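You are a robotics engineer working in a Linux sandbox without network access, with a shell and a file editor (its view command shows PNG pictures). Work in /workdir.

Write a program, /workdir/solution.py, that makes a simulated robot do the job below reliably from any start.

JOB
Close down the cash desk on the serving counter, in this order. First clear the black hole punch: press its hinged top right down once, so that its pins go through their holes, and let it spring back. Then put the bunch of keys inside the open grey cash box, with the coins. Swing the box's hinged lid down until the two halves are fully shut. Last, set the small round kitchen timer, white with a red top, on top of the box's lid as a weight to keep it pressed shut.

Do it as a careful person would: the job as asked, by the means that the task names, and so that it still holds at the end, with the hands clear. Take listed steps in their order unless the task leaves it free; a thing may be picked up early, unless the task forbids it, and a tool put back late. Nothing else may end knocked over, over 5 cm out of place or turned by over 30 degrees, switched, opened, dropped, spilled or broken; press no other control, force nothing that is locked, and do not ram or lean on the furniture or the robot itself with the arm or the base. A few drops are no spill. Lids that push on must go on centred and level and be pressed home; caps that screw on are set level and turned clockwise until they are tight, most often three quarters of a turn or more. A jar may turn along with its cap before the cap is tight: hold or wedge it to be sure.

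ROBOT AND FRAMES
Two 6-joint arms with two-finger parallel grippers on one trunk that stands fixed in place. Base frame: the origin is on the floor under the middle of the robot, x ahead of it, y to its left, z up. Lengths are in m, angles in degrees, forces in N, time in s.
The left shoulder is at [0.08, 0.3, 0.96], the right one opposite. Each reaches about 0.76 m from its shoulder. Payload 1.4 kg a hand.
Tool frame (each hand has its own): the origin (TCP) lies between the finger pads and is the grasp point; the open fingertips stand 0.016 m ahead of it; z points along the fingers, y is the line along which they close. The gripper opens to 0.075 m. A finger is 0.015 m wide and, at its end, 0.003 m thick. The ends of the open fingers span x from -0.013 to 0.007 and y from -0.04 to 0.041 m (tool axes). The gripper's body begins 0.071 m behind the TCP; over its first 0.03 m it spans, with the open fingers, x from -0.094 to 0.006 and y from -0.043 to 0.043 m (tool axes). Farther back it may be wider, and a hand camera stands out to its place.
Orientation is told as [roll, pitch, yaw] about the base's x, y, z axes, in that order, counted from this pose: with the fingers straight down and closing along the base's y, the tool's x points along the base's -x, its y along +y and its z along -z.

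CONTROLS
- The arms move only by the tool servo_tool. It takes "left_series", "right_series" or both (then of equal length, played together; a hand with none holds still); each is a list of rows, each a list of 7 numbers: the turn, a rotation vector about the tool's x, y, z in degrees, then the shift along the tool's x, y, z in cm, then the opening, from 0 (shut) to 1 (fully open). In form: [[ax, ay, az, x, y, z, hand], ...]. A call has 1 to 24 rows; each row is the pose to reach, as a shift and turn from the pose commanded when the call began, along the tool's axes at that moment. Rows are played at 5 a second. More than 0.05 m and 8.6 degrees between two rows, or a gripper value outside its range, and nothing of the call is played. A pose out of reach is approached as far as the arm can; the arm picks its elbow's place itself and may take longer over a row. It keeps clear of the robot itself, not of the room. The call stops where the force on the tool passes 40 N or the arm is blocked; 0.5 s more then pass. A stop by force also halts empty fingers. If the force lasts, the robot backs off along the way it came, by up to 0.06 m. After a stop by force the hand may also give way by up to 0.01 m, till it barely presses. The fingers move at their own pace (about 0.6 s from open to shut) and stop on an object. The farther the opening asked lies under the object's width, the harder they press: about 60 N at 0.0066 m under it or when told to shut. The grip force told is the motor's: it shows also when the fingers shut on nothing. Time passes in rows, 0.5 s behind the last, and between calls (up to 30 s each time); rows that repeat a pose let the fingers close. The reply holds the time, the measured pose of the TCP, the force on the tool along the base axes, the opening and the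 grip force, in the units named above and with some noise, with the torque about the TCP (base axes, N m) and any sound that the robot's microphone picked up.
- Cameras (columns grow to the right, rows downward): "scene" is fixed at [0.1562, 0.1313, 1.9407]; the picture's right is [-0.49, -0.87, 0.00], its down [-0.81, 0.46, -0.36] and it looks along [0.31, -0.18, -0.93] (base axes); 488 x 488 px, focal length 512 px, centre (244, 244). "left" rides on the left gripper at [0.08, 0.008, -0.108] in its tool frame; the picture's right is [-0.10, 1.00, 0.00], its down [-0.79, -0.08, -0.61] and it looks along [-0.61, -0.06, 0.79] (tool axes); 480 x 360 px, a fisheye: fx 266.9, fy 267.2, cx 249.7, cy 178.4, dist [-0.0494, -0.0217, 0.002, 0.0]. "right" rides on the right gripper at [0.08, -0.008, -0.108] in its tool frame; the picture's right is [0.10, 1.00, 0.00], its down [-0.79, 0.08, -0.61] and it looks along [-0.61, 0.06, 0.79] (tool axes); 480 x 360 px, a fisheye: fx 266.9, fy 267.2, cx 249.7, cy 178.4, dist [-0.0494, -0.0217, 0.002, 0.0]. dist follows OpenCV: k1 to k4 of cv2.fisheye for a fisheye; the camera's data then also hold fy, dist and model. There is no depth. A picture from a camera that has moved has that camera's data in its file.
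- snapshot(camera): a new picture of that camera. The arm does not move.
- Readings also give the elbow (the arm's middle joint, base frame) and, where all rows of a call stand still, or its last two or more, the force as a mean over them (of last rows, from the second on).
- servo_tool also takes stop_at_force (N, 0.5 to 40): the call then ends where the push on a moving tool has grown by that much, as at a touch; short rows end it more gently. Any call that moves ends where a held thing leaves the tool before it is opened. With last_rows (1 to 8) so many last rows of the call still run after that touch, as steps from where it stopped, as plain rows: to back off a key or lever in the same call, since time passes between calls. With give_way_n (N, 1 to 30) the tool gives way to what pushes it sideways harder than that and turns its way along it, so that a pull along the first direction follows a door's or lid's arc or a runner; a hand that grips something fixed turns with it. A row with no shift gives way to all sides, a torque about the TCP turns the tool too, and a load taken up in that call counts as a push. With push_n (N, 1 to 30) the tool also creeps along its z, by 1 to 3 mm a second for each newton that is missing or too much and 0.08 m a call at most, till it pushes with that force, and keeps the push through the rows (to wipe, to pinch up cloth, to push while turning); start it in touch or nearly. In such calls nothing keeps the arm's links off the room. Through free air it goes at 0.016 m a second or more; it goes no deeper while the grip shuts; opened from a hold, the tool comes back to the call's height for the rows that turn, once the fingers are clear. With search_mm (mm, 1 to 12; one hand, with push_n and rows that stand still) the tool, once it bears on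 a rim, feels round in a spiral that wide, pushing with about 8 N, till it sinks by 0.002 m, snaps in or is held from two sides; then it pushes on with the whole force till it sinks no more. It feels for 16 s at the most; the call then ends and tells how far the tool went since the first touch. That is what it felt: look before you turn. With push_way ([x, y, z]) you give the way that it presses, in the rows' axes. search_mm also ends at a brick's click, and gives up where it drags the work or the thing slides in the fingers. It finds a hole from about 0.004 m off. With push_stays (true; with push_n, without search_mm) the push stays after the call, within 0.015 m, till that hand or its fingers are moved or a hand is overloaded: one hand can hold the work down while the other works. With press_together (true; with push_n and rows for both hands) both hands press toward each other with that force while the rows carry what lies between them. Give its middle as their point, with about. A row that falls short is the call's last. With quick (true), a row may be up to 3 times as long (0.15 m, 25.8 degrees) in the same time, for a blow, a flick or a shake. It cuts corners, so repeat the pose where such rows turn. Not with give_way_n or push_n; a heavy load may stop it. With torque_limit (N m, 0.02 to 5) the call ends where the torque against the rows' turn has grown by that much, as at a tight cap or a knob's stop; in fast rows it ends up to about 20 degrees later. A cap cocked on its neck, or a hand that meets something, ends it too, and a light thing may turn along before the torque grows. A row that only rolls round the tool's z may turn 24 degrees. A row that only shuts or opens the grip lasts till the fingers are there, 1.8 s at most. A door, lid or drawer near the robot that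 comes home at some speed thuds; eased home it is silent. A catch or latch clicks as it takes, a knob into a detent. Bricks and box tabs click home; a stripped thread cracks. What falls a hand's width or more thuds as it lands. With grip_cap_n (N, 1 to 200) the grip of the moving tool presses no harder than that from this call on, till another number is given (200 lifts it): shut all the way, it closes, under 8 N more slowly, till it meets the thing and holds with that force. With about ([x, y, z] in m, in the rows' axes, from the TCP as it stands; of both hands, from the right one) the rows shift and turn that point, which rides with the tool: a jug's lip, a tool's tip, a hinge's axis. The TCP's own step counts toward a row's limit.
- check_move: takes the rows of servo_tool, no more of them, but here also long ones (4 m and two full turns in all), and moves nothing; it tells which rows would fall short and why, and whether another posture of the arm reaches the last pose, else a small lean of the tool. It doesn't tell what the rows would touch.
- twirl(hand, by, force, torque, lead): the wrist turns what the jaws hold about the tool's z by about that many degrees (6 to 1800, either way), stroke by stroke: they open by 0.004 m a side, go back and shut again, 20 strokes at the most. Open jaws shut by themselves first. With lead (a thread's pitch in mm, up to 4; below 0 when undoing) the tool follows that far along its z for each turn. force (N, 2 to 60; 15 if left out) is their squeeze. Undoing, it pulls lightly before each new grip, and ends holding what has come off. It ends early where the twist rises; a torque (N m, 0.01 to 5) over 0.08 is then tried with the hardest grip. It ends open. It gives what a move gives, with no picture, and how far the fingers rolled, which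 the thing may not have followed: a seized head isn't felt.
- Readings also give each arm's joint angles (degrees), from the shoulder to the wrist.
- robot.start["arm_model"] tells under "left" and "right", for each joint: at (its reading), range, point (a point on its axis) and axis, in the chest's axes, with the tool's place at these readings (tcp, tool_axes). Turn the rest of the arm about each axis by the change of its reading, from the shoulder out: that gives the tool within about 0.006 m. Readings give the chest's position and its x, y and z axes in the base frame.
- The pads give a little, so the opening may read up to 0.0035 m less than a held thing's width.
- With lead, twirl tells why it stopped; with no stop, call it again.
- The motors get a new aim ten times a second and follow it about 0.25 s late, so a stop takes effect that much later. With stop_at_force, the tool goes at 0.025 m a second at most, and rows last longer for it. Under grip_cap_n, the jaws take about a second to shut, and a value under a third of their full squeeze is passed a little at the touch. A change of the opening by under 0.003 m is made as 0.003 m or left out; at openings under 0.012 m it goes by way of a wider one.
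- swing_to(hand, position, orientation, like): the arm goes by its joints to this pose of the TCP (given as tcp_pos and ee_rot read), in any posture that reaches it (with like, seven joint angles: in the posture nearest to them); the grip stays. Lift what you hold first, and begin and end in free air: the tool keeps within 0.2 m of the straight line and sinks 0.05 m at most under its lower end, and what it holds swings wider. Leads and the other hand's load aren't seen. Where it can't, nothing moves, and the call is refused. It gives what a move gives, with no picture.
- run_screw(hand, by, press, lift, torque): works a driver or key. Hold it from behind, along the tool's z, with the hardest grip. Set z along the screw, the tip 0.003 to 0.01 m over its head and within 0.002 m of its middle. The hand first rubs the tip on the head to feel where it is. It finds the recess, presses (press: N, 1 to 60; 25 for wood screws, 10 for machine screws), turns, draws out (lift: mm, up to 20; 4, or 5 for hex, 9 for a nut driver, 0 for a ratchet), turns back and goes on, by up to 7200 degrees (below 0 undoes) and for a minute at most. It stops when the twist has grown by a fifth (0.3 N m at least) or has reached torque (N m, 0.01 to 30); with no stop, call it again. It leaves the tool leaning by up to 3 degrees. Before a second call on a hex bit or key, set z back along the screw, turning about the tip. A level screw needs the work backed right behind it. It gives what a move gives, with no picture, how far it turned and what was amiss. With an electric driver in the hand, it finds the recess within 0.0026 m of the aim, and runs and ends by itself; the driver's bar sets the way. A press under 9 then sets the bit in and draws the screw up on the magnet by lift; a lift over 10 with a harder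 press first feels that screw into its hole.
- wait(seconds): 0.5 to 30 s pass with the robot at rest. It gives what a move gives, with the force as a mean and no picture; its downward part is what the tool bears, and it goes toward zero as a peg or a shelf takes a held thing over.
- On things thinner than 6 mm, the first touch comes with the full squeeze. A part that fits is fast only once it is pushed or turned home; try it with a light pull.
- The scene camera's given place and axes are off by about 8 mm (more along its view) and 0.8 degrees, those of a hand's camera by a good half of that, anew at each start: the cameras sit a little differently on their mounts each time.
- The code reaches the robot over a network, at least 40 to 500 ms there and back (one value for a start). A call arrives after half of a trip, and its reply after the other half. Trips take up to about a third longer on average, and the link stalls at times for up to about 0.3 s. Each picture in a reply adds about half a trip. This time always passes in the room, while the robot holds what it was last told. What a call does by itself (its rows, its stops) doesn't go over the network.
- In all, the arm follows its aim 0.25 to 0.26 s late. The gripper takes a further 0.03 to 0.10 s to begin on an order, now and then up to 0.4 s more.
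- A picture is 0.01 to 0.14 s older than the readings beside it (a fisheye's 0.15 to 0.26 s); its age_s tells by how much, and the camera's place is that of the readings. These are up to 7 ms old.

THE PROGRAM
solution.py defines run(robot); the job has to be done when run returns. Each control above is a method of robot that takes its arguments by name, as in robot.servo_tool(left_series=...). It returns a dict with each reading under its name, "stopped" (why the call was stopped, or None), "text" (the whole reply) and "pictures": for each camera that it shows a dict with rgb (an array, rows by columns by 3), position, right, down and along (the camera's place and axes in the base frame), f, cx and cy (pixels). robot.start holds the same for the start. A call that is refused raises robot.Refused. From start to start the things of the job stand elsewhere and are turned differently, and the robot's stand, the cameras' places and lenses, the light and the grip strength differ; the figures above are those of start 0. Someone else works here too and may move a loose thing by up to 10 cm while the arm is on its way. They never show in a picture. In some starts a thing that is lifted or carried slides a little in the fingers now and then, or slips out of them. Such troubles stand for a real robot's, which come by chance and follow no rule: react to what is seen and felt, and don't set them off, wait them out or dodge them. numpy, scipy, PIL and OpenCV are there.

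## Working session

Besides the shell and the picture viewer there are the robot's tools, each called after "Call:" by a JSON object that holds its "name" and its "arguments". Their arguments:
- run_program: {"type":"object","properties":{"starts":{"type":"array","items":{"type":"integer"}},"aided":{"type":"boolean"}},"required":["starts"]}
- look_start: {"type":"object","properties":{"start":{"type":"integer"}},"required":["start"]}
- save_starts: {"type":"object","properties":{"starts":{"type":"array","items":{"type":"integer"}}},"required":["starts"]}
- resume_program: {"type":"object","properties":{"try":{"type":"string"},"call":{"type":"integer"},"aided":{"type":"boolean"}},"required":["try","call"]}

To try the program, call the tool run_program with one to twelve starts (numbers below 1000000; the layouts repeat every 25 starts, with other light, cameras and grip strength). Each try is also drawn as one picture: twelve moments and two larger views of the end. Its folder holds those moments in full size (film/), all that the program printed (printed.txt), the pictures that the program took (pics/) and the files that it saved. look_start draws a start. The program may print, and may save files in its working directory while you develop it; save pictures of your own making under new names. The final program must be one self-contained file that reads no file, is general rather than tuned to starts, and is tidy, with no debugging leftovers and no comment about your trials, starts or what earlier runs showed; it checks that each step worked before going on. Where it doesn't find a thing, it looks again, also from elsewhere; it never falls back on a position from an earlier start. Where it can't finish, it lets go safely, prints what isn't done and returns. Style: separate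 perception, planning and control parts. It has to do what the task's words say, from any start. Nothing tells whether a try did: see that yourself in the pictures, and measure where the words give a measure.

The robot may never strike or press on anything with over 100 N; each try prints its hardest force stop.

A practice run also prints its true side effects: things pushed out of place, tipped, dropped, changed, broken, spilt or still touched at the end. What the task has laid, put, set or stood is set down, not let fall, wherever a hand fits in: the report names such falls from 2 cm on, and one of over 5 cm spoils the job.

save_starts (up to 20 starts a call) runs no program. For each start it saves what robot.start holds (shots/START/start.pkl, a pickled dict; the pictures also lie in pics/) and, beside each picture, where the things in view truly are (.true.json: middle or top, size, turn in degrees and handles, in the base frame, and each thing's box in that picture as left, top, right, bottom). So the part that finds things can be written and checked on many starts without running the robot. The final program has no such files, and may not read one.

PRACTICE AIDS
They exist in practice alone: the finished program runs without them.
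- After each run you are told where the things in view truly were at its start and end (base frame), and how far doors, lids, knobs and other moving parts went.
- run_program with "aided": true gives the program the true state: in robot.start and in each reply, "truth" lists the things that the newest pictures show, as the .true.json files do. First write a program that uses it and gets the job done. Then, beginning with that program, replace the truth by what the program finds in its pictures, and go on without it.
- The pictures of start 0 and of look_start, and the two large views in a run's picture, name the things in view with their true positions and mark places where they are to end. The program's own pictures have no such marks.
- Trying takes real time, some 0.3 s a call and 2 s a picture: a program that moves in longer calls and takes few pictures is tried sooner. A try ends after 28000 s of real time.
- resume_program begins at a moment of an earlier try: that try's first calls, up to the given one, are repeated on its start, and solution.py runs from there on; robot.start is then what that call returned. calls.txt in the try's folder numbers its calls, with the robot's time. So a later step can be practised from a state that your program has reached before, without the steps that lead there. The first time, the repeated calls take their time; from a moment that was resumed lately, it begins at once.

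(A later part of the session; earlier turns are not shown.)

```bash
cd /workdir && md5sum solution.py && wc -l solution.py && ls runs | tail -15 && cat work/keysin.py && cat work/montage.py
```

```text
77ad069fc5a697c5bd2de96cee03f1ec  solution.py
1760 solution.py
039_start509
039_start510
039_start511
040_start512
040_start513
040_start514
040_start515
040_start516
040_start517
040_start518
040_start519
040_start520
040_start521
040_start522
040_start524
"""Montage of the picture taken after the keys' release: the second one before the lid's survey."""
import sys, glob, os, subprocess
run = sys.argv[1]; items = []
for D in sorted(glob.glob(f"runs/{run}_*")):
    names = [os.path.basename(p)[:-4] for p in sorted(glob.glob(D + "/pics/*.png"))]
    num = [int(n[:3]) for n in names]
    gaps = [(num[i] - num[i - 1], i) for i in range(1, len(names)) if names[i].endswith("scene")]
    i = max(gaps)[1] - 2
    while names[i].endswith("scene"): i -= 1
    items.append(D.split("start")[1] + ":" + names[i])
subprocess.run(["python3", "work/montage.py", run, "work/m.png"] + items + sys.argv[2:])
import sys, cv2, numpy as np
run = sys.argv[1]
tiles = []
for item in sys.argv[3:]:
    s, name = item.split(":")
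    im = cv2.imread(f"runs/{run}_start{s}/pics/{name}.png")
    im = cv2.resize(im, (480, 360))
    cv2.putText(im, item, (5, 20), cv2.FONT_HERSHEY_SIMPLEX, 0.7, (0, 255, 255), 2)
    tiles.append(im)
while len(tiles) % 4:
    tiles.append(np.zeros_like(tiles[0]))
cv2.imwrite(sys.argv[2], np.vstack([np.hstack(tiles[i:i + 4]) for i in range(0, len(tiles), 4)]))
```

```bash
cd /workdir && d=$(ls -d runs/040_start521) && cat $d/printed.txt && ls $d $d/pics && cat $d/calls.txt | tail -80
```

```text
weight_lid: the left hand met something on its way
weight_lid: the left hand met something on its way
weight_lid: the left hand met something on its way
weight_lid: the left hand met something on its way
The cash desk is closed down.
runs/040_start521:
calls.txt
film
film.png
pics
printed.txt
solution.py

runs/040_start521/pics:
000_left.json
000_left.png
000_right.json
000_right.png
000_scene.json
000_scene.png
004_scene.json
004_scene.png
011_left.json
011_left.png
014_left.json
014_left.png
018_left.json
018_left.png
026_right.json
026_right.png
030_right.json
030_right.png
033_right.json
033_right.png
038_left.json
038_left.png
041_left.json
041_left.png
043_left.json
043_left.png
070_left.json
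070_left.png
077_right.json
077_right.png
080_right.json
080_right.png
100_right.json
100_right.png
119_right.json
119_right.png
123_right.json
123_right.png
156_scene.json
156_scene.png
161_left.json
161_left.png
164_left.json
164_left.png
167_left.json
167_left.png
173_left.json
173_left.png
177_left.json
177_left.png
178_scene.json
178_scene.png
179_left.json
179_left.png
202_scene.json
202_scene.png
206_left.json
206_left.png
210_left.json
210_left.png
213_left.json
213_left.png
218_left.json
218_left.png
223_left.json
223_left.png
224_scene.json
224_scene.png
225_left.json
225_left.png
245_scene.json
245_scene.png
249_left.json
249_left.png
252_left.json
252_left.png
257_left.json
257_left.png
263_left.json
263_left.png
267_left.json
267_left.png
268_scene.json
268_scene.png
269_left.json
269_left.png
290_scene.json
290_scene.png
294_left.json
294_left.png
297_left.json
297_left.png
301_left.json
301_left.png
307_left.json
307_left.png
311_left.json
311_left.png
312_scene.json
312_scene.png
313_left.json
313_left.png
334_scene.json
334_scene.png
338_left.json
338_left.png
341_left.json
341_left.png
344_left.json
344_left.png
351_left.json
351_left.png
355_left.json
355_left.png
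356_scene.json
356_scene.png
357_left.json
357_left.png
369_scene.json
369_scene.png
251 492.2 s servo_tool
252 497.6 s servo_tool
253 499.7 s servo_tool
254 499.9 s snapshot
255 512.5 s servo_tool
256 514.1 s servo_tool
257 516.0 s servo_tool
258 516.1 s snapshot
259 518.1 s servo_tool
260 519.2 s servo_tool
261 519.4 s snapshot
262 521.3 s servo_tool
263 522.8 s servo_tool
264 523.6 s servo_tool
265 523.8 s snapshot
266 527.1 s servo_tool
267 528.2 s servo_tool
268 529.7 s servo_tool
269 531.1 s servo_tool
270 531.3 s snapshot
271 537.3 s servo_tool
272 539.3 s servo_tool
273 542.0 s servo_tool
274 542.1 s snapshot
275 543.1 s snapshot
276 544.1 s snapshot
277 546.9 s servo_tool
278 548.3 s servo_tool
279 553.5 s servo_tool
280 555.8 s servo_tool
281 556.9 s servo_tool
282 557.9 s servo_tool
283 559.0 s servo_tool
284 560.0 s servo_tool
285 561.1 s servo_tool
286 562.1 s servo_tool
287 563.2 s servo_tool
288 564.3 s servo_tool
289 565.3 s servo_tool
290 566.4 s servo_tool
291 567.9 s servo_tool
292 569.7 s servo_tool
293 573.3 s servo_tool
294 578.8 s servo_tool
295 580.2 s servo_tool
296 580.4 s snapshot
297 593.6 s servo_tool
298 594.9 s servo_tool
299 597.1 s servo_tool
300 597.2 s snapshot
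301 599.3 s servo_tool
302 600.4 s servo_tool
303 600.5 s snapshot
304 602.5 s servo_tool
305 604.0 s servo_tool
306 604.1 s snapshot
307 607.3 s servo_tool
308 608.4 s servo_tool
309 609.8 s servo_tool
310 611.3 s servo_tool
311 612.1 s servo_tool
312 612.3 s snapshot
313 618.5 s servo_tool
314 620.3 s servo_tool
315 623.0 s servo_tool
316 623.2 s snapshot
317 624.1 s snapshot
318 625.2 s snapshot
319 628.0 s servo_tool
320 629.6 s servo_tool
321 630.8 s servo_tool
322 631.9 s servo_tool
323 633.0 s servo_tool
324 634.0 s servo_tool
325 635.1 s servo_tool
326 636.5 s servo_tool
327 640.0 s servo_tool
328 645.5 s servo_tool
329 648.7 s servo_tool
330 648.9 s snapshot
```

```bash
cd /workdir && cat src/h_job.py
```

```text
FAILED_FITS = (ValueError, QhullError, cv2.error)


class Job:
    """The steps of the job, each with its looks and its checks."""
    SURE = {"box": 0.38, "punch": 0.25, "timer": 0.3, "keys": 0.29}

    def __init__(self, robot):
        self.robot = robot
        self.arms = {hand: Arm(robot, hand) for hand in SIDES}
        self.desk = Desk()
        self.scene_fix = None
        self.picked_at = None
        self.punched = False

    # ---- Looking ---------------------------------------------------------------------

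    def scene_view(self):
        view = View(self.robot.snapshot(camera="scene")["pictures"]["scene"])
        if self.scene_fix is not None:
            view.pose = self.scene_fix @ view.pose
        for arm in self.arms.values():
            view.cover([solid.moved(arm.pose) for solid in hand_solids(arm.width)], 3)
            view.cover_balls(*arm.model.balls(arm.pose))
        return view

    def sure(self, name, sighting):
        log("  see", name, 1000 * sighting.pose.p, f"{sighting.pose.yaw:.1f} match {sighting.match:.2f} share {sighting.share:.2f}")
        return sighting.merit >= self.SURE[name]

    def spot(self, name, view, doubt=1e-5):
        """Search a whole view for a thing and note its place; gives its pose as seen, or None."""
        desk, level = self.desk, COUNTER_Z
        if name == "box":
            sighting, lid = find_box(view, colour_edges(view), desk.box)
            desk.lid = lid if sighting.merit >= self.SURE[name] else desk.lid
        elif name == "punch":
            sighting = find_punch(view)
        elif name == "keys":
            sighting = find_keys(view, colour_edges(view), level, doubt)
        else:
            level = COUNTER_Z + LID_TOP_Z
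            sighting = find_timer(view, level, doubt)
            if desk.lid > 0.0 or not desk.over_box(sighting.pose, 0.015):
                level = COUNTER_Z
                sighting = find_timer(view, level, doubt)
        if not self.sure(name, sighting):
            return None
        setattr(desk, name, upright(sighting.pose, level))
        desk.extend()
        return sighting.pose

    def survey(self):
        """Find the things from above, with both arms out of the way."""
        self.park()
        view, desk = self.scene_view(), self.desk
        box = self.spot("box", view)
        if box is None:
            self.search_for("box")
        elif self.scene_fix is None:
            self.scene_fix = desk.box @ box.inverse()
            view.pose = self.scene_fix @ view.pose
        log("  lid", desk.lid)
        desk.timer = desk.keys = None
        self.spot("timer", view)
        if desk.lid > 0.0:
            self.spot("keys", view)
        view.cover([part.moved(desk.box) for part in box_parts(desk.lid)[0]], 1)
        self.spot("punch", view)

    def views_of(self, arm, points, distances, count):
        """Take the hand to places from which it sees these points, one after the other, and give each view."""
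        earlier = []
        while len(earlier) < count:
            pose = plan_view(arm.model, self.desk, points, distances, earlier)
            if pose is None:
                return
            self.park(but=arm)
            arm.travel(pose, self.desk.in_transit(), FULL_OPENING)
            earlier.append(pose)
            yield arm.view()

    def search_for(self, name):
        """Look over the counter with the hands' cameras for a thing that the scene camera misses."""
        for y in (-0.35, -0.5, -0.2, -0.05, 0.1, 0.25, 0.4)[::-1 if name in ("punch", "timer") else 1]:
            patch = circle(0.09, 0.0, 8) + [0.53, y, COUNTER_Z]
            distances = (0.22, 0.36) if name == "box" else (0.12, 0.24)
            for view, _ in self.views_of(self.arms["left" if y > 0 else "right"], patch, distances, 2):
                if self.spot(name, view, 0.006) is not None:
                    return
        raise Trouble(f"the {name} cannot be found")

    def calibrate(self):
        """Look at the box from several sides with each hand, and learn how the arms misread their poses."""
        desk, looks = self.desk, []
        rims = np.vstack([sample_line(rim, 0.04, True)[0] for rim in box_parts(desk.lid)[1][:2]])
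        box = desk.box
        desk.doubt = 0.015
        for hand, arm in self.arms.items():
            first, good = len(looks), 0
            for view, tool in self.views_of(arm, desk.box.apply(rims), (0.08, 0.22), 7):
                seen = track_box(view, colour_edges(view), box, desk.lid, [2.5] * 3 + [0.012] * 3, tool.p)
                if self.sure("box", seen):
                    looks.append((hand, arm.model.joints(tool), seen.pose.inverse() @ tool))
                    models, box, agree = calibrate(looks, desk.box)
                    arm.model, good = models[hand], agree[first:].sum()
                    log("  cal", hand, agree, 1000 * box.p[:2], models[hand].joint_error)
                if good >= 3:
                    break
            if good < 2:
                raise Trouble(f"the {hand} camera does not find the box where it was")
        for hand, arm in self.arms.items():
            arm.model = models[hand]
        correction = box @ desk.box.inverse()
        if self.scene_fix is not None:
            self.scene_fix = correction @ self.scene_fix
        others = [None if pose is None else correction @ pose for pose in (desk.punch, desk.timer, desk.keys)]
        self.desk = Desk(box, desk.lid, *others)
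        self.desk.extend()

    def look_at_box(self, arm, load=None):
        """The box's pose as this arm has it. Where its camera sees too little, the scene camera has to agree."""
        desk = self.desk
        view, tool = arm.view()
        if load is not None:
            view.cover([Solid(tool.apply(load))], 4)
        sighting = track_box(view, colour_edges(view), desk.box, desk.lid, [0.7, 0.7, 1.2, 0.005, 0.005, 0.005], tool.p)
        near = apart(sighting.pose @ desk.box.inverse() @ tool, tool)[0] < 0.02
        if not (self.sure("box", sighting) and near):
            view = self.scene_view()
            above = track_box(view, colour_edges(view), desk.box, desk.lid, flat_spread(0.004, 1.0), desk.box.p)
            if not self.sure("box", above) or apart(above.pose, desk.box)[0] > 0.008:
                raise Trouble("the cash box is not where it was")
        return sighting.pose if near and sighting.merit > 0.25 else desk.box

    def look_at(self, arm, name, believed):
        """A thing's pose as this arm has it."""
        if name == "box":
            return self.look_at_box(arm)
        view, _ = arm.view()
        if name == "keys":
            sighting = find_keys(view, colour_edges(view), believed.p[2], 0.004)
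        elif name == "punch":
            sighting = track_punch(view, believed)
        else:
            sighting = track_timer(view, believed, [0.01] * 3 + [0.006] * 3)
        if not self.sure(name, sighting):
            raise Trouble(f"the hand does not see the {name} as expected")
        return sighting.pose

    def look_at_held_timer(self, arm, believed):
        """The timer's pose in the tool frame; it can slide and tip only in the plane of the finger pads."""
        view, _ = arm.view()
        view.pose = arm.mount
        guesses = [believed @ standing(0, 0, -slid) for slid in (0.0, 0.006, 0.012, 0.018)]
        spread = [1.5, 5.0, 1.5, 0.004, 0.0007, 0.004]
        sighting = max((track_timer(view, guess, spread) for guess in guesses), key=lambda s: s.merit)
        log("  held", 1000 * sighting.pose.p, sighting.merit, arm.width, 1000 * arm.lag)
        if not self.sure("timer", sighting):
            raise Trouble("the timer is not seen in the fingers")
        return sighting.pose

    # ---- Moving ----------------------------------------------------------------------

    def park(self, but=None):
        for hand, arm in self.arms.items():
            rest = Pose(np.array([0.23, 0.42 * SIDES[hand], 1.02]), pointing(20 * SIDES[hand], 15))
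            if arm is but or apart(arm.pose, rest)[0] < 0.04:
                continue
            if arm.reply is self.robot.start:
                arm.follow([arm.pose.shifted([-0.02, 0, 0.04]), rest], 0.025)
            else:
                arm.travel(rest, self.desk.in_transit(), FULL_OPENING)

    def close_in(self, name, planner, opening):
        """Bring a hand to the first pose of the best plan for a thing, and look at the thing from there.

        Gives the arm, the thing's pose as seen and the plan's poses in the thing's frame.
        """
        if getattr(self.desk, name) is None:
            self.search_for(name)
        for _ in range(4):
            plan = cheapest(planner(arm.model, self.desk) for arm in self.arms.values())
            if plan.poses is None:
                raise Trouble(f"no hand can get at the {name}")
            arm, believed = self.arms[plan.hand], getattr(self.desk, name)
            log("  plan", name, plan.hand, f"cost {plan.cost:.1f}", arm.model.joints(plan.poses[-1]))
            self.park(but=arm)
            arm.travel(plan.poses[0], self.desk.in_transit(), opening)
            seen = self.look_at(arm, name, believed)
            shift, swing = apart(upright(seen, believed.p[2]), believed)
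            if name == "box" or (shift < 0.012 and swing < 8):
                return arm, seen, believed.inverse() @ plan.poses
            setattr(self.desk, name, upright(seen, believed.p[2]))
            self.desk.extend()
        raise Trouble(f"the place of the {name} keeps changing")

    def pick_up(self, arm, force, width, height):
        """Grip what is between the fingers, check that it is as wide as it should be, and lift it."""
        opening, place = arm.opening, arm.pose
        arm.grip(force)
        log("  grip", arm.width)
        arm.view()  # DEBUG
        if abs(arm.width - width) > 0.0035:
            arm.release(opening)
            raise Trouble("the fingers have not got the right hold")
        self.picked_at = place
        arm.slide(place.shifted(height * UP))

    def carry_to_box(self, arm, plan, load):
        """Take the held thing to the plan's first pose; gives the plan's poses fitted to the box as seen from there."""
        if plan.poses is None:
            raise Trouble("there is no room to set the load down")
        arm.travel(plan.poses[0], self.desk.in_transit(), load=load)
        if not arm.holding:
            raise Trouble("the fingers have lost their load")
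        return self.look_at_box(arm, load) @ self.desk.box.inverse() @ plan.poses

    def put_back(self, arm):
        """Set the held thing down where it was taken or, with no way there, on what lies below."""
        with suppress(Trouble):
            load = cuboid((-0.03, 0.03), (-0.03, 0.03), (0.03,))
            arm.travel(self.picked_at.shifted(0.04 * UP), self.desk.in_transit(), load=load)
            arm.slide(self.picked_at.shifted(0.025 * UP))
        arm.sink(arm.pose, arm.pose.p[2] - COUNTER_Z, lambda: arm.lag[2] > 0.01, 0.007)
        arm.release(min(arm.width + 0.013, FULL_OPENING))
        arm.back_off(0.04)

    def recover(self):
        """Put back what a hand still holds, draw both hands clear and look at the desk again."""
        for arm in self.arms.values():
            if arm.holding:
                self.put_back(arm)
            elif arm.pose.p[0] > 0.33 and arm.pose.p[2] < COUNTER_Z + 0.06:
                arm.back_off(0.04)
        self.survey()

    # ---- The steps -------------------------------------------------------------------

    def get_ready(self):
        self.survey()
        try:
            self.calibrate()
        except Trouble:
            # What was taken for the box may be something else: start afresh with the hands' cameras.
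            self.park()
            self.desk, self.scene_fix = Desk(), None
            self.search_for("box")
            raise
        for name in ("punch", "timer"):
            if getattr(self.desk, name) is None:
                self.search_for(name)

    def press_punch(self, arm, above, over, touch, pressed):
        """Press the lever to its stop, which shows by a thud or else by the depth."""
        slope = (pressed.p - touch.p) / (touch.p[2] - pressed.p[2])

        def slid_off():
            return np.linalg.norm(arm.astray(touch, slope)) > 0.015

        def thudded():
            return "thud" in arm.heard and touch.p[2] - arm.pose.p[2] > 0.014

        arm.slide(over, 0.002)
        arm.heard = ""
        depth = arm.sink(touch, 0.035, lambda: thudded() or slid_off() or arm.force > 35, 0.009, slope)
        self.punched = (thudded() or depth > 0.026) and not slid_off()
        if self.punched and arm.force < 34:
            arm.play([arm.aim.shifted(-step * UP) for step in (0.004, 0.008, 0.008)])
        arm.follow([over, above])

    def clear_punch(self):
        arm, punch, poses = self.close_in("punch", plan_punch_press, 0.0)
        if not self.punched:
            self.press_punch(arm, *(punch @ poses))
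        if not self.punched:
            raise Trouble("the punch's top has not gone right down")
        view, _ = arm.view()
        if not lever_is_up(view, track_punch(view, punch).pose):
            raise Trouble("the punch's top has not sprung back")

    def stow_keys(self):
        if self.desk.keys is None:
            self.search_for("keys")
        if self.desk.over_box(self.desk.keys, 0.0):
            return
        arm, keys, (_, near, over, grasp) = self.close_in("keys", plan_key_grasp, LOOK_OPENING)
        arm.slide(keys @ near)
        keys = self.look_at(arm, "keys", keys)
        shift, swing = apart(arm.pose, keys @ near)
        if shift > 0.015 or swing > 10:
            raise Trouble("the keys have moved")
        arm.slide(keys @ over, opening=KEY_OPENING)
        arm.touch_down(keys @ grasp, 0.014)
        arm.view()  # DEBUG
        self.pick_up(arm, 30, KEY_BLADE_WIDTH, 0.025)
        plan = plan_key_drop(arm.model, self.desk, grasp.inverse())
        above, over, down = self.carry_to_box(arm, plan, grasp.inverse().apply(KEY_OUTLINE))
        arm.slide(over)
        arm.touch_down(down, 0.006)
        log("  release", arm.width, 1000 * (arm.pose.p - down.p))
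        if arm.holding and arm.pose.p[2] > down.p[2] + 0.02:
            raise Trouble("the keys do not reach the box's floor")
        arm.release(KEY_OPENING)
        arm.follow([arm.pose.shifted(0.015 * UP), over, above])
        arm.release(LOOK_OPENING)
        if not self.desk.over_box(self.spot("keys", arm.view()[0], 0.006), 0.0):
            raise Trouble("the keys are not seen in the box")

    def swing_lid(self):
        if self.desk.lid == 0.0:
            return
        arm, box, poses = self.close_in("box", plan_lid_swing, FULL_OPENING)
        _, fork, *arc, lowest, outside, _ = box @ poses
        for listener in self.arms.values():
            listener.heard = ""
        arm.slide(fork, 0.003)
        try:
            for pose in arc:
                arm.slide(pose, 0.007)
                log("   lid", 0, 1000 * (arm.pose.p - pose.p), 1000 * arm.lag, arm.force, arm.heard)
            arm.slide(lowest, 0.003)
            arm.slide(outside, 0.007)
        finally:
            arm.back_off(0.03)
        self.desk.lid = 0.0
        self.survey()
        if self.desk.lid > 0.0:
            raise Trouble("the lid has stayed up")

    def latch_lid(self):
        if any("click" in arm.heard for arm in self.arms.values()):
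            return
        arm, box, poses = self.close_in("box", plan_lid_press, 0.0)
        above, over, touch, _ = box @ poses
        arm.slide(over)
        depth = arm.sink(touch, 0.02, lambda: "click" in arm.heard or arm.force > 30 or arm.lag[2] > 0.085, 0.008)
        arm.follow([over, above])
        if "click" not in arm.heard and depth < -0.002:
            raise Trouble("the lid does not go fully shut")

    def weight_lid(self):
        if self.desk.timer is None:
            self.search_for("timer")
        if self.desk.timer_on_lid():
            return
        arm, timer, (_, _, grasp, _) = self.close_in("timer", plan_timer_grasp, FULL_OPENING)
        for back in (0.048, 0.0):
            goal = (timer @ grasp).backed(back)
            arm.slide(goal, 0.0025)
            timer = self.look_at(arm, "timer", timer)
            if apart(timer @ grasp.backed(back), goal)[0] > 0.012:
                raise Trouble("the timer has moved")
        held = arm.pose.inverse() @ timer
        log("  miss", 1000 * (held.p - grasp.inverse().p))
        self.pick_up(arm, 30, 2 * TIMER_RADIUS - 0.001, 0.03)
        self.desk.timer = None
        taken, held = held, self.look_at_held_timer(arm, Pose(held.p * [1, 0, 1], held.R))
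        if apart(taken, held)[0] > 0.013:
            raise Trouble("the timer has slid in the fingers")
        poses = self.carry_to_box(arm, plan_timer_drop(arm.model, self.desk, held), held.apply(TIMER.points[::3]))
        planned, held = held, self.look_at_held_timer(arm, held)
        _, down, _, clear = poses.shifted(poses[1].at(planned.p) - poses[1].at(held.p))
        if not arm.touch_down(down, 0.015):
            raise Trouble("the timer does not find the lid")
        arm.view()  # DEBUG
        arm.release(FULL_OPENING)
        self.desk.timer = upright(arm.pose @ held)
        arm.follow([arm.pose.shifted(0.004 * UP), clear], lift=0.004)
        self.survey()
        if not self.desk.timer_on_lid():
            raise Trouble("the timer is not seen standing on the lid")


def attempt(job, step, tries=6):
    """Carry out a step, getting clear and looking again after each trouble; tells whether it was done."""
    for remaining in range(tries, -1, -1):
        try:
            if remaining < tries:
                job.recover()
            if remaining:
                step()
                return True
        except (Trouble, job.robot.Refused, *FAILED_FITS) as trouble:
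            print(f"{step.__name__}: {trouble}")
            log("  TROUBLE", trouble)
    return False


def run(robot):
    job = Job(robot)
    watch(job)
    steps = ((job.get_ready, "finding the things"), (job.clear_punch, "clearing the punch"),
             (job.stow_keys, "putting the keys in the box"), (job.swing_lid, "swinging the lid down"),
             (job.latch_lid, "pressing the lid home"), (job.weight_lid, "setting the timer on the lid"))
    try:
        for index, (step, _) in enumerate(steps):
            log("  STEP", step.__name__)
            if not attempt(job, step):
                print("Not done: " + "; ".join(name for _, name in steps[index:]) + ".")
                return
        print("The cash desk is closed down.")
    finally:
        dump(job)
```

```bash
cd /workdir && cat src/g_arm.py
```

```text
# ======================================================================================
# Control
# ======================================================================================

class Trouble(Exception):
    """A step cannot go on as planned."""


class Arm:
    """Moves one arm and keeps its last readings."""

    def __init__(self, robot, hand):
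        self.robot, self.hand = robot, hand
        self.model = ArmModel(hand)
        self.reply = robot.start
        self.aim, self.aim_known = self.reading, False
        self.opening = FULL_OPENING
        first_view = View(robot.start["pictures"][hand])
        self.told_mount = self.reading.inverse() @ first_view.pose
        self.mount, self.mount_match = self.told_mount, 0.3
        self.learn_mount(first_view)
        self.heard = ""

    @property
    def reading(self):
        axes = Rotation.from_euler("xyz", self.reply[f"{self.hand}_ee_rot"], degrees=True).as_matrix()
        return Pose(np.array(self.reply[f"{self.hand}_tcp_pos"]), axes @ FINGERS_DOWN)

    @property
    def pose(self):
        return self.model.true(self.reading)

    @property
    def width(self):
        return self.reply[f"{self.hand}_width"]

    @property
    def force(self):
        return np.linalg.norm(self.reply[f"{self.hand}_contact_force"])

    @property
    def lag(self):
        """How far the tool has stayed from its command; the soft joints press in proportion."""
        return self.reading.p - self.aim.p

    @property
    def holding(self):
        return self.opening == 0.0 and self.width > 0.004

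    def play(self, aims, opening=None, **options):
        """Command these poses, row by row; tells whether all rows ran."""
        if opening is not None:
            self.opening = opening
        for first in range(0, len(aims), 24):
            part = [ArmModel(self.hand).within_limits(aim) for aim in aims[first:first + 24]]
            steps = [self.aim.inverse() @ aim for aim in part]
            rows = [np.r_[to_rotvec(step.R), 100 * step.p, self.opening / FULL_OPENING].tolist() for step in steps]
            self.reply = self.robot.servo_tool(**{f"{self.hand}_series": rows}, **options)
            self.heard += "".join(line for line in self.reply["text"].splitlines() if line.startswith("heard"))
            if self.reply["stopped"] or "out of reach" in self.reply["text"]:
                self.aim, self.aim_known = self.reading, False
                return False
            self.aim = part[-1]
        return True

    def renew_aim(self):
        """At first and after a stop, the robot's own aim is known only roughly: tell it one outright."""
        aim = ArmModel(self.hand).within_limits(self.aim)
        angles = Rotation.from_matrix(aim.R @ FINGERS_DOWN).as_euler("xyz", degrees=True)
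        with suppress(self.robot.Refused):
            self.reply = self.robot.swing_to(hand=self.hand, position=aim.p.tolist(), orientation=angles.tolist(),
                                             like=self.reply[f"{self.hand}_joint angles"])
            self.aim, self.aim_known = aim, True

    def go_on(self, aims, opening=None):
        if not self.play(aims, opening):
            raise Trouble(f"the {self.hand} arm was stopped: {self.reply['stopped'] or 'out of reach'}")

    def follow(self, poses, step=0.008, opening=None, rest=1, lift=0.0):
        """Go through these true poses on straight lines; `lift` makes up for the arm's sag."""
        aims = [self.aim]
        for pose in poses:
            aims += between(aims[-1], self.model.read(pose).shifted(lift * UP), step, min(600 * step, 7.5))
        self.go_on(aims[1:] + aims[-1:] * rest, opening)

    def travel(self, goal, blocks, opening=None, load=None):
        """Go to `goal` through free air."""
        corners = plan_route(self.model, self.pose, goal, max(self.width, opening or 0.0), blocks, load)
        if corners is None:
            raise Trouble(f"the {self.hand} arm has no free way")
        lift = 0.004 if load is None else np.clip(-self.lag[2], 0.008, 0.025)
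        for leg in zip(corners, corners[1:]):
            change = leg[1] - leg[0]
            count = 1 + int(np.linalg.norm(change * JOINT_LEVERS) / 0.02 + np.abs(change).max() / 20)
            self.follow(self.model.pose(joint_path(np.array(leg), count)), 0.028, opening, lift=lift)
        if not self.aim_known:
            self.renew_aim()

    def slide(self, goal, tolerance=0.005, opening=None):
        """Make a short, straight move to `goal`, guided by the readings; stop short rather than force it."""
        for _ in range(4 + int(apart(self.pose, goal)[0] / 0.02)):
            miss, swing = goal.p - self.pose.p, to_rotvec(goal.R @ self.pose.R.T)
            distance = np.linalg.norm(miss)
            if distance < tolerance and np.linalg.norm(swing) < 1.5 and opening in (None, self.opening):
                return
            shift = miss * (min(0.9, 0.025 / distance) if distance > 0.008 else 0.7)
            aim = Pose(self.aim.p + shift, from_rotvec(0.8 * swing) @ self.aim.R)
            self.go_on(between(self.aim, aim, 0.007, 3.0), opening)
            if np.linalg.norm(self.lag[:2]) > 0.03 or not -0.06 < self.lag[2] < 0.035:
                raise Trouble(f"the {self.hand} hand met something on its way")

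    def back_off(self, distance):
        """Draw the fingers back the way they point, as far as the arm can."""
        self.play(between(self.aim, self.aim.backed(distance).shifted(0.006 * UP), 0.008, 3.0))

    def astray(self, goal, slope):
        """How far the tool is to the side of the way that leads down through `goal` and on by `slope`."""
        off = self.pose.p - goal.p
        return (off - slope * max(-off[2], 0)) * [1, 1, 0]

    def sink(self, goal, depth, enough, step=0.005, slope=-UP):
        """Go down in small steps over `goal`, at most to `depth` below it, till enough() holds.

        Gives how far below the goal the tool has been.
        """
        deepest = goal.p[2] - self.pose.p[2]
        for _ in range(40):
            log("    sink", f"below {1000 * deepest:.1f} lag {1000 * self.lag[2]:.1f} force {self.force:.1f}", -1000 * self.astray(goal, slope)[:2])
            aim = self.aim.shifted(-0.4 * self.astray(goal, slope).clip(-0.006, 0.006) - step * UP)
            if enough() or deepest >= depth or not self.play(between(self.aim, aim, 0.004, 3.0)):
                break
            deepest = max(deepest, goal.p[2] - self.pose.p[2])
        return deepest

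    def touch_down(self, goal, depth):
        """Come down onto a surface that is expected at `goal`; tells whether it was felt there."""
        self.slide(goal.shifted(0.011 * UP), 0.002)
        borne = max(self.lag[2] + 0.006, 0.009)
        return -0.009 < self.sink(goal, depth, lambda: self.lag[2] > borne) < depth

    def grip(self, force):
        """Shut the fingers gently, then squeeze."""
        self.play([self.aim] * 6, 0.0, grip_cap_n=7)
        self.play([self.aim] * 2, 0.0, grip_cap_n=force)

    def release(self, opening):
        self.play([self.aim] * 3, opening, grip_cap_n=200)

    def learn_mount(self, view):
        """Find where the camera truly sits on the hand, from how it sees the open fingers, till they match well."""
        if self.mount_match < 0.42 and self.opening > 0.05:
            view.pose = self.told_mount
            fingers = find_fingers(view, self.width)
            log("  mount", self.hand, fingers.match, 1000 * fingers.pose.p)
            if fingers.match > self.mount_match:
                self.mount, self.mount_match = fingers.pose.inverse() @ self.told_mount, fingers.match

    def view(self):
        """A new picture of the hand's camera, with its own fingers masked, and the tool's pose."""
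        view = View(self.robot.snapshot(camera=self.hand)["pictures"][self.hand])
        tool = self.model.true(view.pose @ self.told_mount.inverse())
        self.learn_mount(view)
        view.pose = tool @ self.mount
        view.cover([solid.moved(tool) for solid in hand_solids(self.width)], 4)
        return view, tool
```

View /workdir/runs/040_start521/film.png

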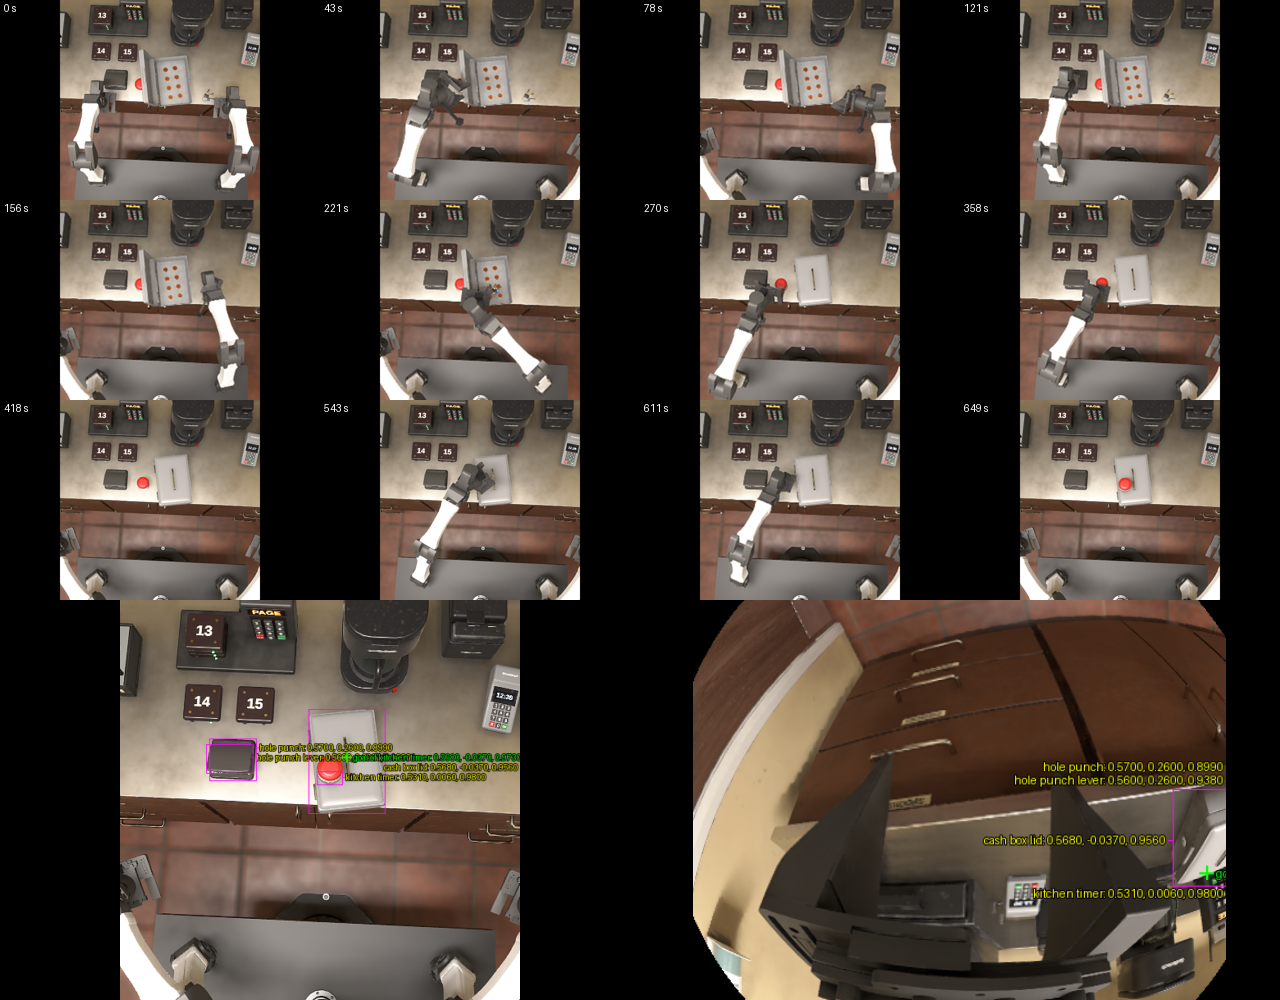

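```bash
cd /workdir && python3 work/montage.py 040 work/m.png 521:167_left 521:173_left 521:177_left 521:179_left 521:213_left 521:218_left 521:223_left 521:225_left 521:344_left 521:351_left 521:355_left 521:357_left && sed -n 140,200p runs/040_start521/calls.txt; cat src/f_plans.py
```

```text
140 282.4 s servo_tool
141 283.5 s servo_tool
142 285.0 s servo_tool
143 286.4 s servo_tool
144 286.6 s snapshot
145 293.4 s servo_tool
146 295.6 s servo_tool
147 298.1 s servo_tool
148 298.2 s snapshot
149 299.2 s snapshot
150 300.4 s snapshot
151 303.4 s servo_tool
152 304.9 s servo_tool
153 310.2 s servo_tool
154 312.1 s servo_tool
155 314.2 s servo_tool
156 315.2 s servo_tool
157 316.3 s servo_tool
158 317.3 s servo_tool
159 318.4 s servo_tool
160 319.5 s servo_tool
161 320.5 s servo_tool
162 321.6 s servo_tool
163 322.6 s servo_tool
164 323.8 s servo_tool
165 324.9 s servo_tool
166 326.3 s servo_tool
167 328.2 s servo_tool
168 331.9 s servo_tool
169 337.4 s servo_tool
170 339.3 s servo_tool
171 339.4 s snapshot
172 352.6 s servo_tool
173 353.7 s servo_tool
174 356.2 s servo_tool
175 356.3 s snapshot
176 358.3 s servo_tool
177 359.4 s servo_tool
178 359.5 s snapshot
179 361.5 s servo_tool
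180 362.9 s servo_tool
181 363.1 s snapshot
182 366.5 s servo_tool
183 367.6 s servo_tool
184 369.0 s servo_tool
185 370.5 s servo_tool
186 370.6 s snapshot
187 376.4 s servo_tool
188 379.1 s servo_tool
189 381.5 s servo_tool
190 381.7 s snapshot
191 382.6 s snapshot
192 383.6 s snapshot
193 386.5 s servo_tool
194 388.0 s servo_tool
195 392.3 s servo_tool
196 394.6 s servo_tool
197 396.2 s servo_tool
198 397.3 s servo_tool
199 398.3 s servo_tool
200 399.4 s servo_tool


KEY_OPENING = 0.021
LOOK_OPENING = 0.062
TIMER_BESIDE = 0.043
LID_BITE = 0.016
# Frames on the lid's free edges: x along the edge, y inward, z out of the lid's top.
LID_EDGES = ([standing(side * BOX_HALF[0], v, 0, 90 * side) for side in (1, -1) for v in (-0.058, -0.03)]
             + [standing(u, -BOX_HALF[1], 0) for u in (-0.095, -0.055, 0.055, 0.095)])


@dataclass
class Plan:
    """Tool poses for one hand, from the approach on, and what they cost (infinite: no plan)."""
    hand: str = None
    poses: Pose = None
    cost: float = np.inf


def cheapest(plans):
    return min(plans, key=lambda plan: plan.cost, default=Plan())


def shortage(value, ample, tight, least):
    """A cost that is 0 from `ample` on, has risen to 4 at `tight` and is infinite below `least`."""
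    return np.where(value < least, np.inf, 4 * (np.maximum(ample - value, 0) / (ample - tight)) ** 2)


def path_costs(arm, paths, cost, width, blocks, touchable=(), load=None, gap=0.005, only_best=False):
    """Add to the cost of each path (candidate, pose) what it lacks in reach and in room.

    `width` is the opening, for all poses of a path or for each.
    """
    widths = np.broadcast_to(width, paths.p.shape[1])
    bound = cost + shortage(arm.slack(paths).min(1), 7.0, 1.0, 0.5)
    order = np.argsort(bound)[:np.isfinite(bound).sum()]
    total = np.full(len(bound), np.inf)
    for first in range(0, len(order), 200):
        part = order[first:first + 200]
        if only_best and bound[part[0]] >= total.min():
            break
        gaps = [arm.gaps(paths[part, i], opening, blocks, touchable, load) for i, opening in enumerate(widths)]
        total[part] = bound[part] + shortage(np.min(gaps, axis=(0, 2)), gap + 0.015, gap, gap - 0.007)
    return total


def best_path(arm, paths, *arguments, **options):
    cost = path_costs(arm, paths, *arguments, only_best=True, **options)
    return Plan(arm.hand, paths[cost.argmin()], cost.min()) if np.isfinite(cost).any() else Plan()


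def with_sequel(plans, sequel):
    """The plan that is cheapest together with what has to follow it."""
    best = Plan()
    for plan in sorted(plans, key=lambda plan: plan.cost):
        if plan.cost < best.cost:
            best = cheapest([best, replace(plan, cost=plan.cost + sequel(plan).cost)])
    return best


def resting_on(pose, points, level):
    """The poses moved up or down till the lowest of these tool points is at `level`."""
    return pose.shifted((level - pose.apply(points)[..., 2].min(-1))[..., None] * UP)


def share_in_view(desk, poses, points):
    """Which share of the points a hand's camera sees below its fingers and past the lid."""
    x, y, z = np.moveaxis(poses.inverse().apply(points) - CAMERA_IN_TOOL, -1, 0)
    seen = (x < 0) & (-x < 0.75 * z) & (np.abs(y) < z)
    if desk.box is not None:
        lid = (desk.box @ lid_pose(desk.lid)).inverse()
        eye, ends = lid.apply(poses.at(CAMERA_IN_TOOL))[:, None], lid.apply(points)
        crossing = ends + (eye - ends) * ends[:, 2:] / (ends[:, 2:] - eye[..., 2:])
        seen &= (eye[..., 2] * ends[:, 2] > -1e-6) | np.any(np.abs(crossing[..., :2]) > BOX_HALF + 0.005, axis=-1)
    return seen.mean(1)


def plan_view(arm, desk, points, distances, earlier=()):
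    """A pose from which the hand's camera sees these points, unlike the `earlier` ones; or None."""
    tries, middle = 20000, points.mean(0)
    swing, tilt, roll = RNG.uniform([-75, 0, -100], [75, 65, 100], (tries, 3)).T
    axes = pointing(arm.bearing(middle) + swing, tilt, roll)
    ahead = RNG.uniform([-0.04, -0.1, distances[0]], [0.04, 0.1, distances[1]], (tries, 3))
    poses = Pose(middle - (axes @ ahead[..., None])[..., 0], axes)
    poses = poses[arm.slack(poses) > 3]
    joints = arm.joints(poses)
    changes = [np.linalg.norm(joints - arm.joints(pose), axis=1) for pose in earlier]
    novelty = np.min(changes + [np.full(len(joints), 70)], axis=0)
    cost = shortage(share_in_view(desk, poses, points), 0.95, 0.65, 0.4)
    cost += (np.abs(joints[:, 4:]).sum(1) / 110) ** 2 + (70 - novelty) / 20
    plan = best_path(arm, poses[:, None], cost, FULL_OPENING, desk.in_transit(), gap=0.025)
    return None if plan.poses is None else plan.poses[0]


def plan_press(arm, desk, point, stroke, *pressed):
    """Shut fingers that look at `point`, touch it and push it by `stroke`."""
    swing, tilt, roll = combinations(np.arange(-40, 41, 10.0), np.arange(0, 61, 3.0), np.arange(-90, 91, 30.0))
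    axes = pointing(arm.bearing(point) + swing, tilt, roll)
    touch = resting_on(Pose(point - axes @ TIP, axes), finger_points(0.0).reshape(-1, 3), point[2])
    paths = stack([touch.backed(0.04).shifted(0.01 * UP), touch.shifted(0.015 * UP), touch, touch.shifted(stroke)], 1)
    cost = tilt / 15 + (swing / 25) ** 2 + np.abs(roll) / 30
    return best_path(arm, paths, cost, 0.0, desk.blocks(*pressed), desk.only(*pressed))


def plan_punch_press(arm, desk):
    """The fingers' ends go on the lever's crest; on its slope they would slide."""
    crest = desk.punch.at(PUNCH_CREST)
    return plan_press(arm, desk, crest, (desk.punch @ lever_pose(PUNCH_STROKE)).at(PUNCH_CREST) - crest, "punch")


def plan_lid_press(arm, desk):
    spots = (desk.box @ lid_pose(0.0)).apply(np.array([(u, -0.058, LID_THICK) for u in (0.0, -0.04, 0.04)]))
    plans = [plan_press(arm, desk, spot, -0.002 * UP, "lid", "walls") for spot in spots]
    return cheapest(replace(plan, cost=plan.cost + extra) for plan, extra in zip(plans, (0, 1, 1)))


def plan_key_drop(arm, desk, keys_in_tool):
    """Lower the held keys onto the floor of the box, about as level as they lay."""
    u, v, heading, pitch, lean, slant = combinations(
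        np.arange(-0.066, 0.07, 0.022), np.arange(-0.024, 0.025, 0.016), np.arange(-180, 180, 12.0),
        (-12, 0, 12), (-12, 0, 12), (0.0, 0.7))
    axes = turn(2, heading) @ keys_in_tool.R.T @ turn(1, pitch) @ turn(0, lean)
    load = keys_in_tool.apply(KEY_OUTLINE)
    down = Pose(desk.box.apply(np.c_[u, v, 0 * u]) - axes @ keys_in_tool.p, axes)
    down = resting_on(down, load, desk.box.p[2] + COIN_TOP_Z)
    way = UP - slant[:, None] * axes[..., 2] * [1, 1, 0] / np.maximum(np.abs(axes[:, 2, 2:]), 0.5)
    paths = stack([down.shifted(height * way) for height in (0.075, 0.04, 0.0)], 1)
    cost = (u / 0.08) ** 2 + (v / 0.05) ** 2 + (pitch / 12) ** 2 + (lean / 12) ** 2
    widths = (LOOK_OPENING, KEY_OPENING, KEY_OPENING)
    return best_path(arm, paths, cost, widths, desk.blocks("counter"), desk.only("counter"), load)


def plan_key_grasp(arm, desk):
    """Fingertips either side of the uppermost key's blade, clear of its head, such that the hand fits the box too."""
    blade = desk.keys @ KEY_BLADE
    ends = np.vstack([sample_line(finger_corners(side, KEY_OPENING)[:2, k], 0.001)[0]
                      for side in (1, -1) for k in range(4)])
    twist, lean = combinations(np.arange(-15, 16, 5.0), np.arange(-30, 31, 5.0))
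    plans = []
    for tilt, flip in product(np.arange(-40, 61, 10.0), (0, 180)):
        axes = pointing(twist + flip, tilt + 0 * twist, lean=lean)
        grasp = resting_on(Pose(-axes @ TIP, axes), ends, 0.0)
        along, _, height = np.moveaxis(grasp.apply(ends), -1, 0)
        grasp = blade @ grasp.shifted(-np.where(height < KEY_THICK, along, 1).min(1)[:, None] * [1, 0, 0])
        cost = (twist / 10) ** 2 + abs(tilt - 5) / 25 + (lean / 12) ** 2 + (lean / 20) ** 4
        looks = [grasp.backed(0.03).shifted(height * UP) for height in (0.035, 0.01)]
        paths = stack(looks + [grasp.shifted(0.02 * UP), grasp], 1)
        widths = (LOOK_OPENING, LOOK_OPENING, KEY_OPENING, KEY_OPENING)
        plans.append(best_path(arm, paths, cost, widths, desk.blocks("counter"), desk.only("counter")))
    return with_sequel(plans, lambda plan: plan_key_drop(arm, desk, plan.poses[-1].inverse() @ desk.keys))


def plan_timer_drop(arm, desk, timer_in_tool):
    """Stand the held timer on the shut lid, beside the handle, and draw the fingers back."""
    u, v, heading = combinations(np.arange(-0.07, 0.071, 0.01), (-TIMER_BESIDE, TIMER_BESIDE),
                                 np.arange(-180, 180, 7.5))
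    spots = (desk.box @ lid_pose(0.0)).apply(np.c_[u, v, np.full(len(u), LID_THICK)])
    down = Pose(spots, turn(2, heading)) @ timer_in_tool.inverse()
    paths = stack([down.shifted(0.035 * UP), down, down.backed(0.04), down.backed(0.075)], 1)
    cost = (u / 0.02) ** 2 + 2.0 * (v > 0)
    return best_path(arm, paths, cost, FULL_OPENING, desk.blocks("lid", "walls", "timer"), desk.only("lid", "walls"))


def plan_timer_grasp(arm, desk):
    """A grasp round the timer's steel base with which it can also be stood on the lid."""
    swing = np.arange(-72, 73, 4.0)
    plans = []
    for tilt, height in zip(*combinations(np.arange(15, 56, 2.5), (0.025, 0.03, 0.035))):
        axes = pointing(arm.bearing(desk.timer.p) + swing, tilt + 0 * swing)
        grasp = Pose(np.tile(desk.timer.p + height * UP, (len(swing), 1)), axes)
        paths = stack([grasp.backed(0.075), grasp.backed(0.04), grasp, grasp.shifted(0.03 * UP)], 1)
        cost = (swing / 50) ** 2 + tilt / 60 + ((height - 0.025) / 0.008) ** 2
        met = ("counter", "timer")
        plans.append(best_path(arm, paths, cost, FULL_OPENING, desk.blocks(*met), desk.only(*met)))
    return with_sequel(plans, lambda plan: plan_timer_drop(arm, desk, plan.poses[2].inverse() @ desk.timer))


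def lid_forks(edge, axes, pushing, upper_bite):
    """Tool poses with the open fingers round this edge of the lid, the play that they leave it,
    and the angle by which the lower finger slopes down to its tip.

    `pushing` runs from 1 (the upper finger lies on the lid) to 0 (the lid lies on the lower one).
    """
    local = finger_points(FULL_OPENING) @ (axes.swapaxes(1, 2) @ edge.R)[:, None]
    order = np.argsort(local[:, :, :4, 2].mean(2), axis=1)
    lower, upper = (local[np.arange(len(local)), order[:, i]] for i in (0, 1))
    inward = np.maximum(LID_BITE - lower[:, :4, 1].mean(1), upper_bite - upper[:, :4, 1].mean(1))
    roof = np.where(upper[..., 1] + inward[:, None] > -0.004, upper[..., 2], 1).min(1)
    floor = np.where(lower[..., 1] + inward[:, None] > -0.004, lower[..., 2], -1).max(1)
    play = roof - floor - LID_THICK
    rise = -floor - pushing * np.minimum(play, 0.06)
    sides = unit(lower[:, :2] - lower[:, 4:6])
    slope = np.where(sides[..., 1] > 0.3, np.degrees(np.arctan2(-sides[..., 2], sides[..., 1])), 0).min(1)
    return Pose(edge.apply(np.c_[0 * rise, inward, rise]), axes), play, slope


def plan_lid_lead(arm, desk, edge, last):
    """Fork one edge of the lid, lead it down to the angle `last` and slide out from under it.

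    The lid stays up on its hinge's friction for about half the way. At the end it has to slip
    off a steep finger: a flat one would drag the box along.
    """
    swing, tilt, roll = combinations(np.arange(-75, 76, 12.5), np.arange(20, 96, 12.5), np.arange(-120, 121, 15.0))
    axes = pointing(arm.bearing(desk.box.p) + swing, tilt, roll)
    angles = np.linspace(desk.lid, last, 2 + int(abs(desk.lid - last) / 7.5))
    blocks, layers, total = desk.blocks("lid", "handle"), [], 0.0
    for angle in angles:
        frame = desk.box @ lid_pose(angle) @ edge
        pushing = np.interp(angle, (50, 75), (0, 1)) if layers else 0.5
        upper_bite = LID_BITE + np.interp(angle, (20, 35, 55, 75), (-0.03, 0.009, 0.009, 0))
        poses, play, slope = lid_forks(frame, axes, pushing, upper_bite)
        cost = shortage(play, 0.03, 0.014, 0.012)
        path = [poses] if layers else [poses.backed(0.06), poses]
        if angle == last:
            outside = poses.shifted(-0.035 * unit(frame.R[:, 1] * [1, 1, 0]))
            path += [outside, outside.backed(0.03)]
            cost += shortage(slope, 34, 26, -90) if last < 40 else 0.0
        paths = stack(path, 1)
        cost = path_costs(arm, paths, cost, FULL_OPENING, blocks, [desk.lid_block(angle)], gap=0.008)
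        usable = np.isfinite(cost)
        if not usable.any():
            return Plan()
        joints, came_from = arm.joints(poses[usable]), np.zeros(usable.sum(), int)
        if layers:
            steps = np.linalg.norm(joints[:, None] - layers[-1][1], axis=-1)
            ways = total + np.where(steps < 40, (steps / 20) ** 2, np.inf)
            came_from, total = ways.argmin(1), ways.min(1)
        total = total + cost[usable]
        layers.append((paths[usable], joints, came_from))
    chain, index = [], total.argmin()
    for paths, _, came_from in layers[::-1]:
        chain, index = list(paths[index]) + chain, came_from[index]
    return Plan(arm.hand, stack(chain), total.min())


def plan_lid_swing(arm, desk):
    """The best way to ease the lid down; the farther it is led, the better."""
    best = Plan()
    for last, extra in ((11.0, 0.0), (16.0, 6.0), (28.0, 25.0), (50.0, 60.0)):
        if extra < best.cost:
            plan = cheapest(plan_lid_lead(arm, desk, edge, last) for edge in LID_EDGES)
            best = cheapest([best, replace(plan, cost=plan.cost + extra)])
    return best
```

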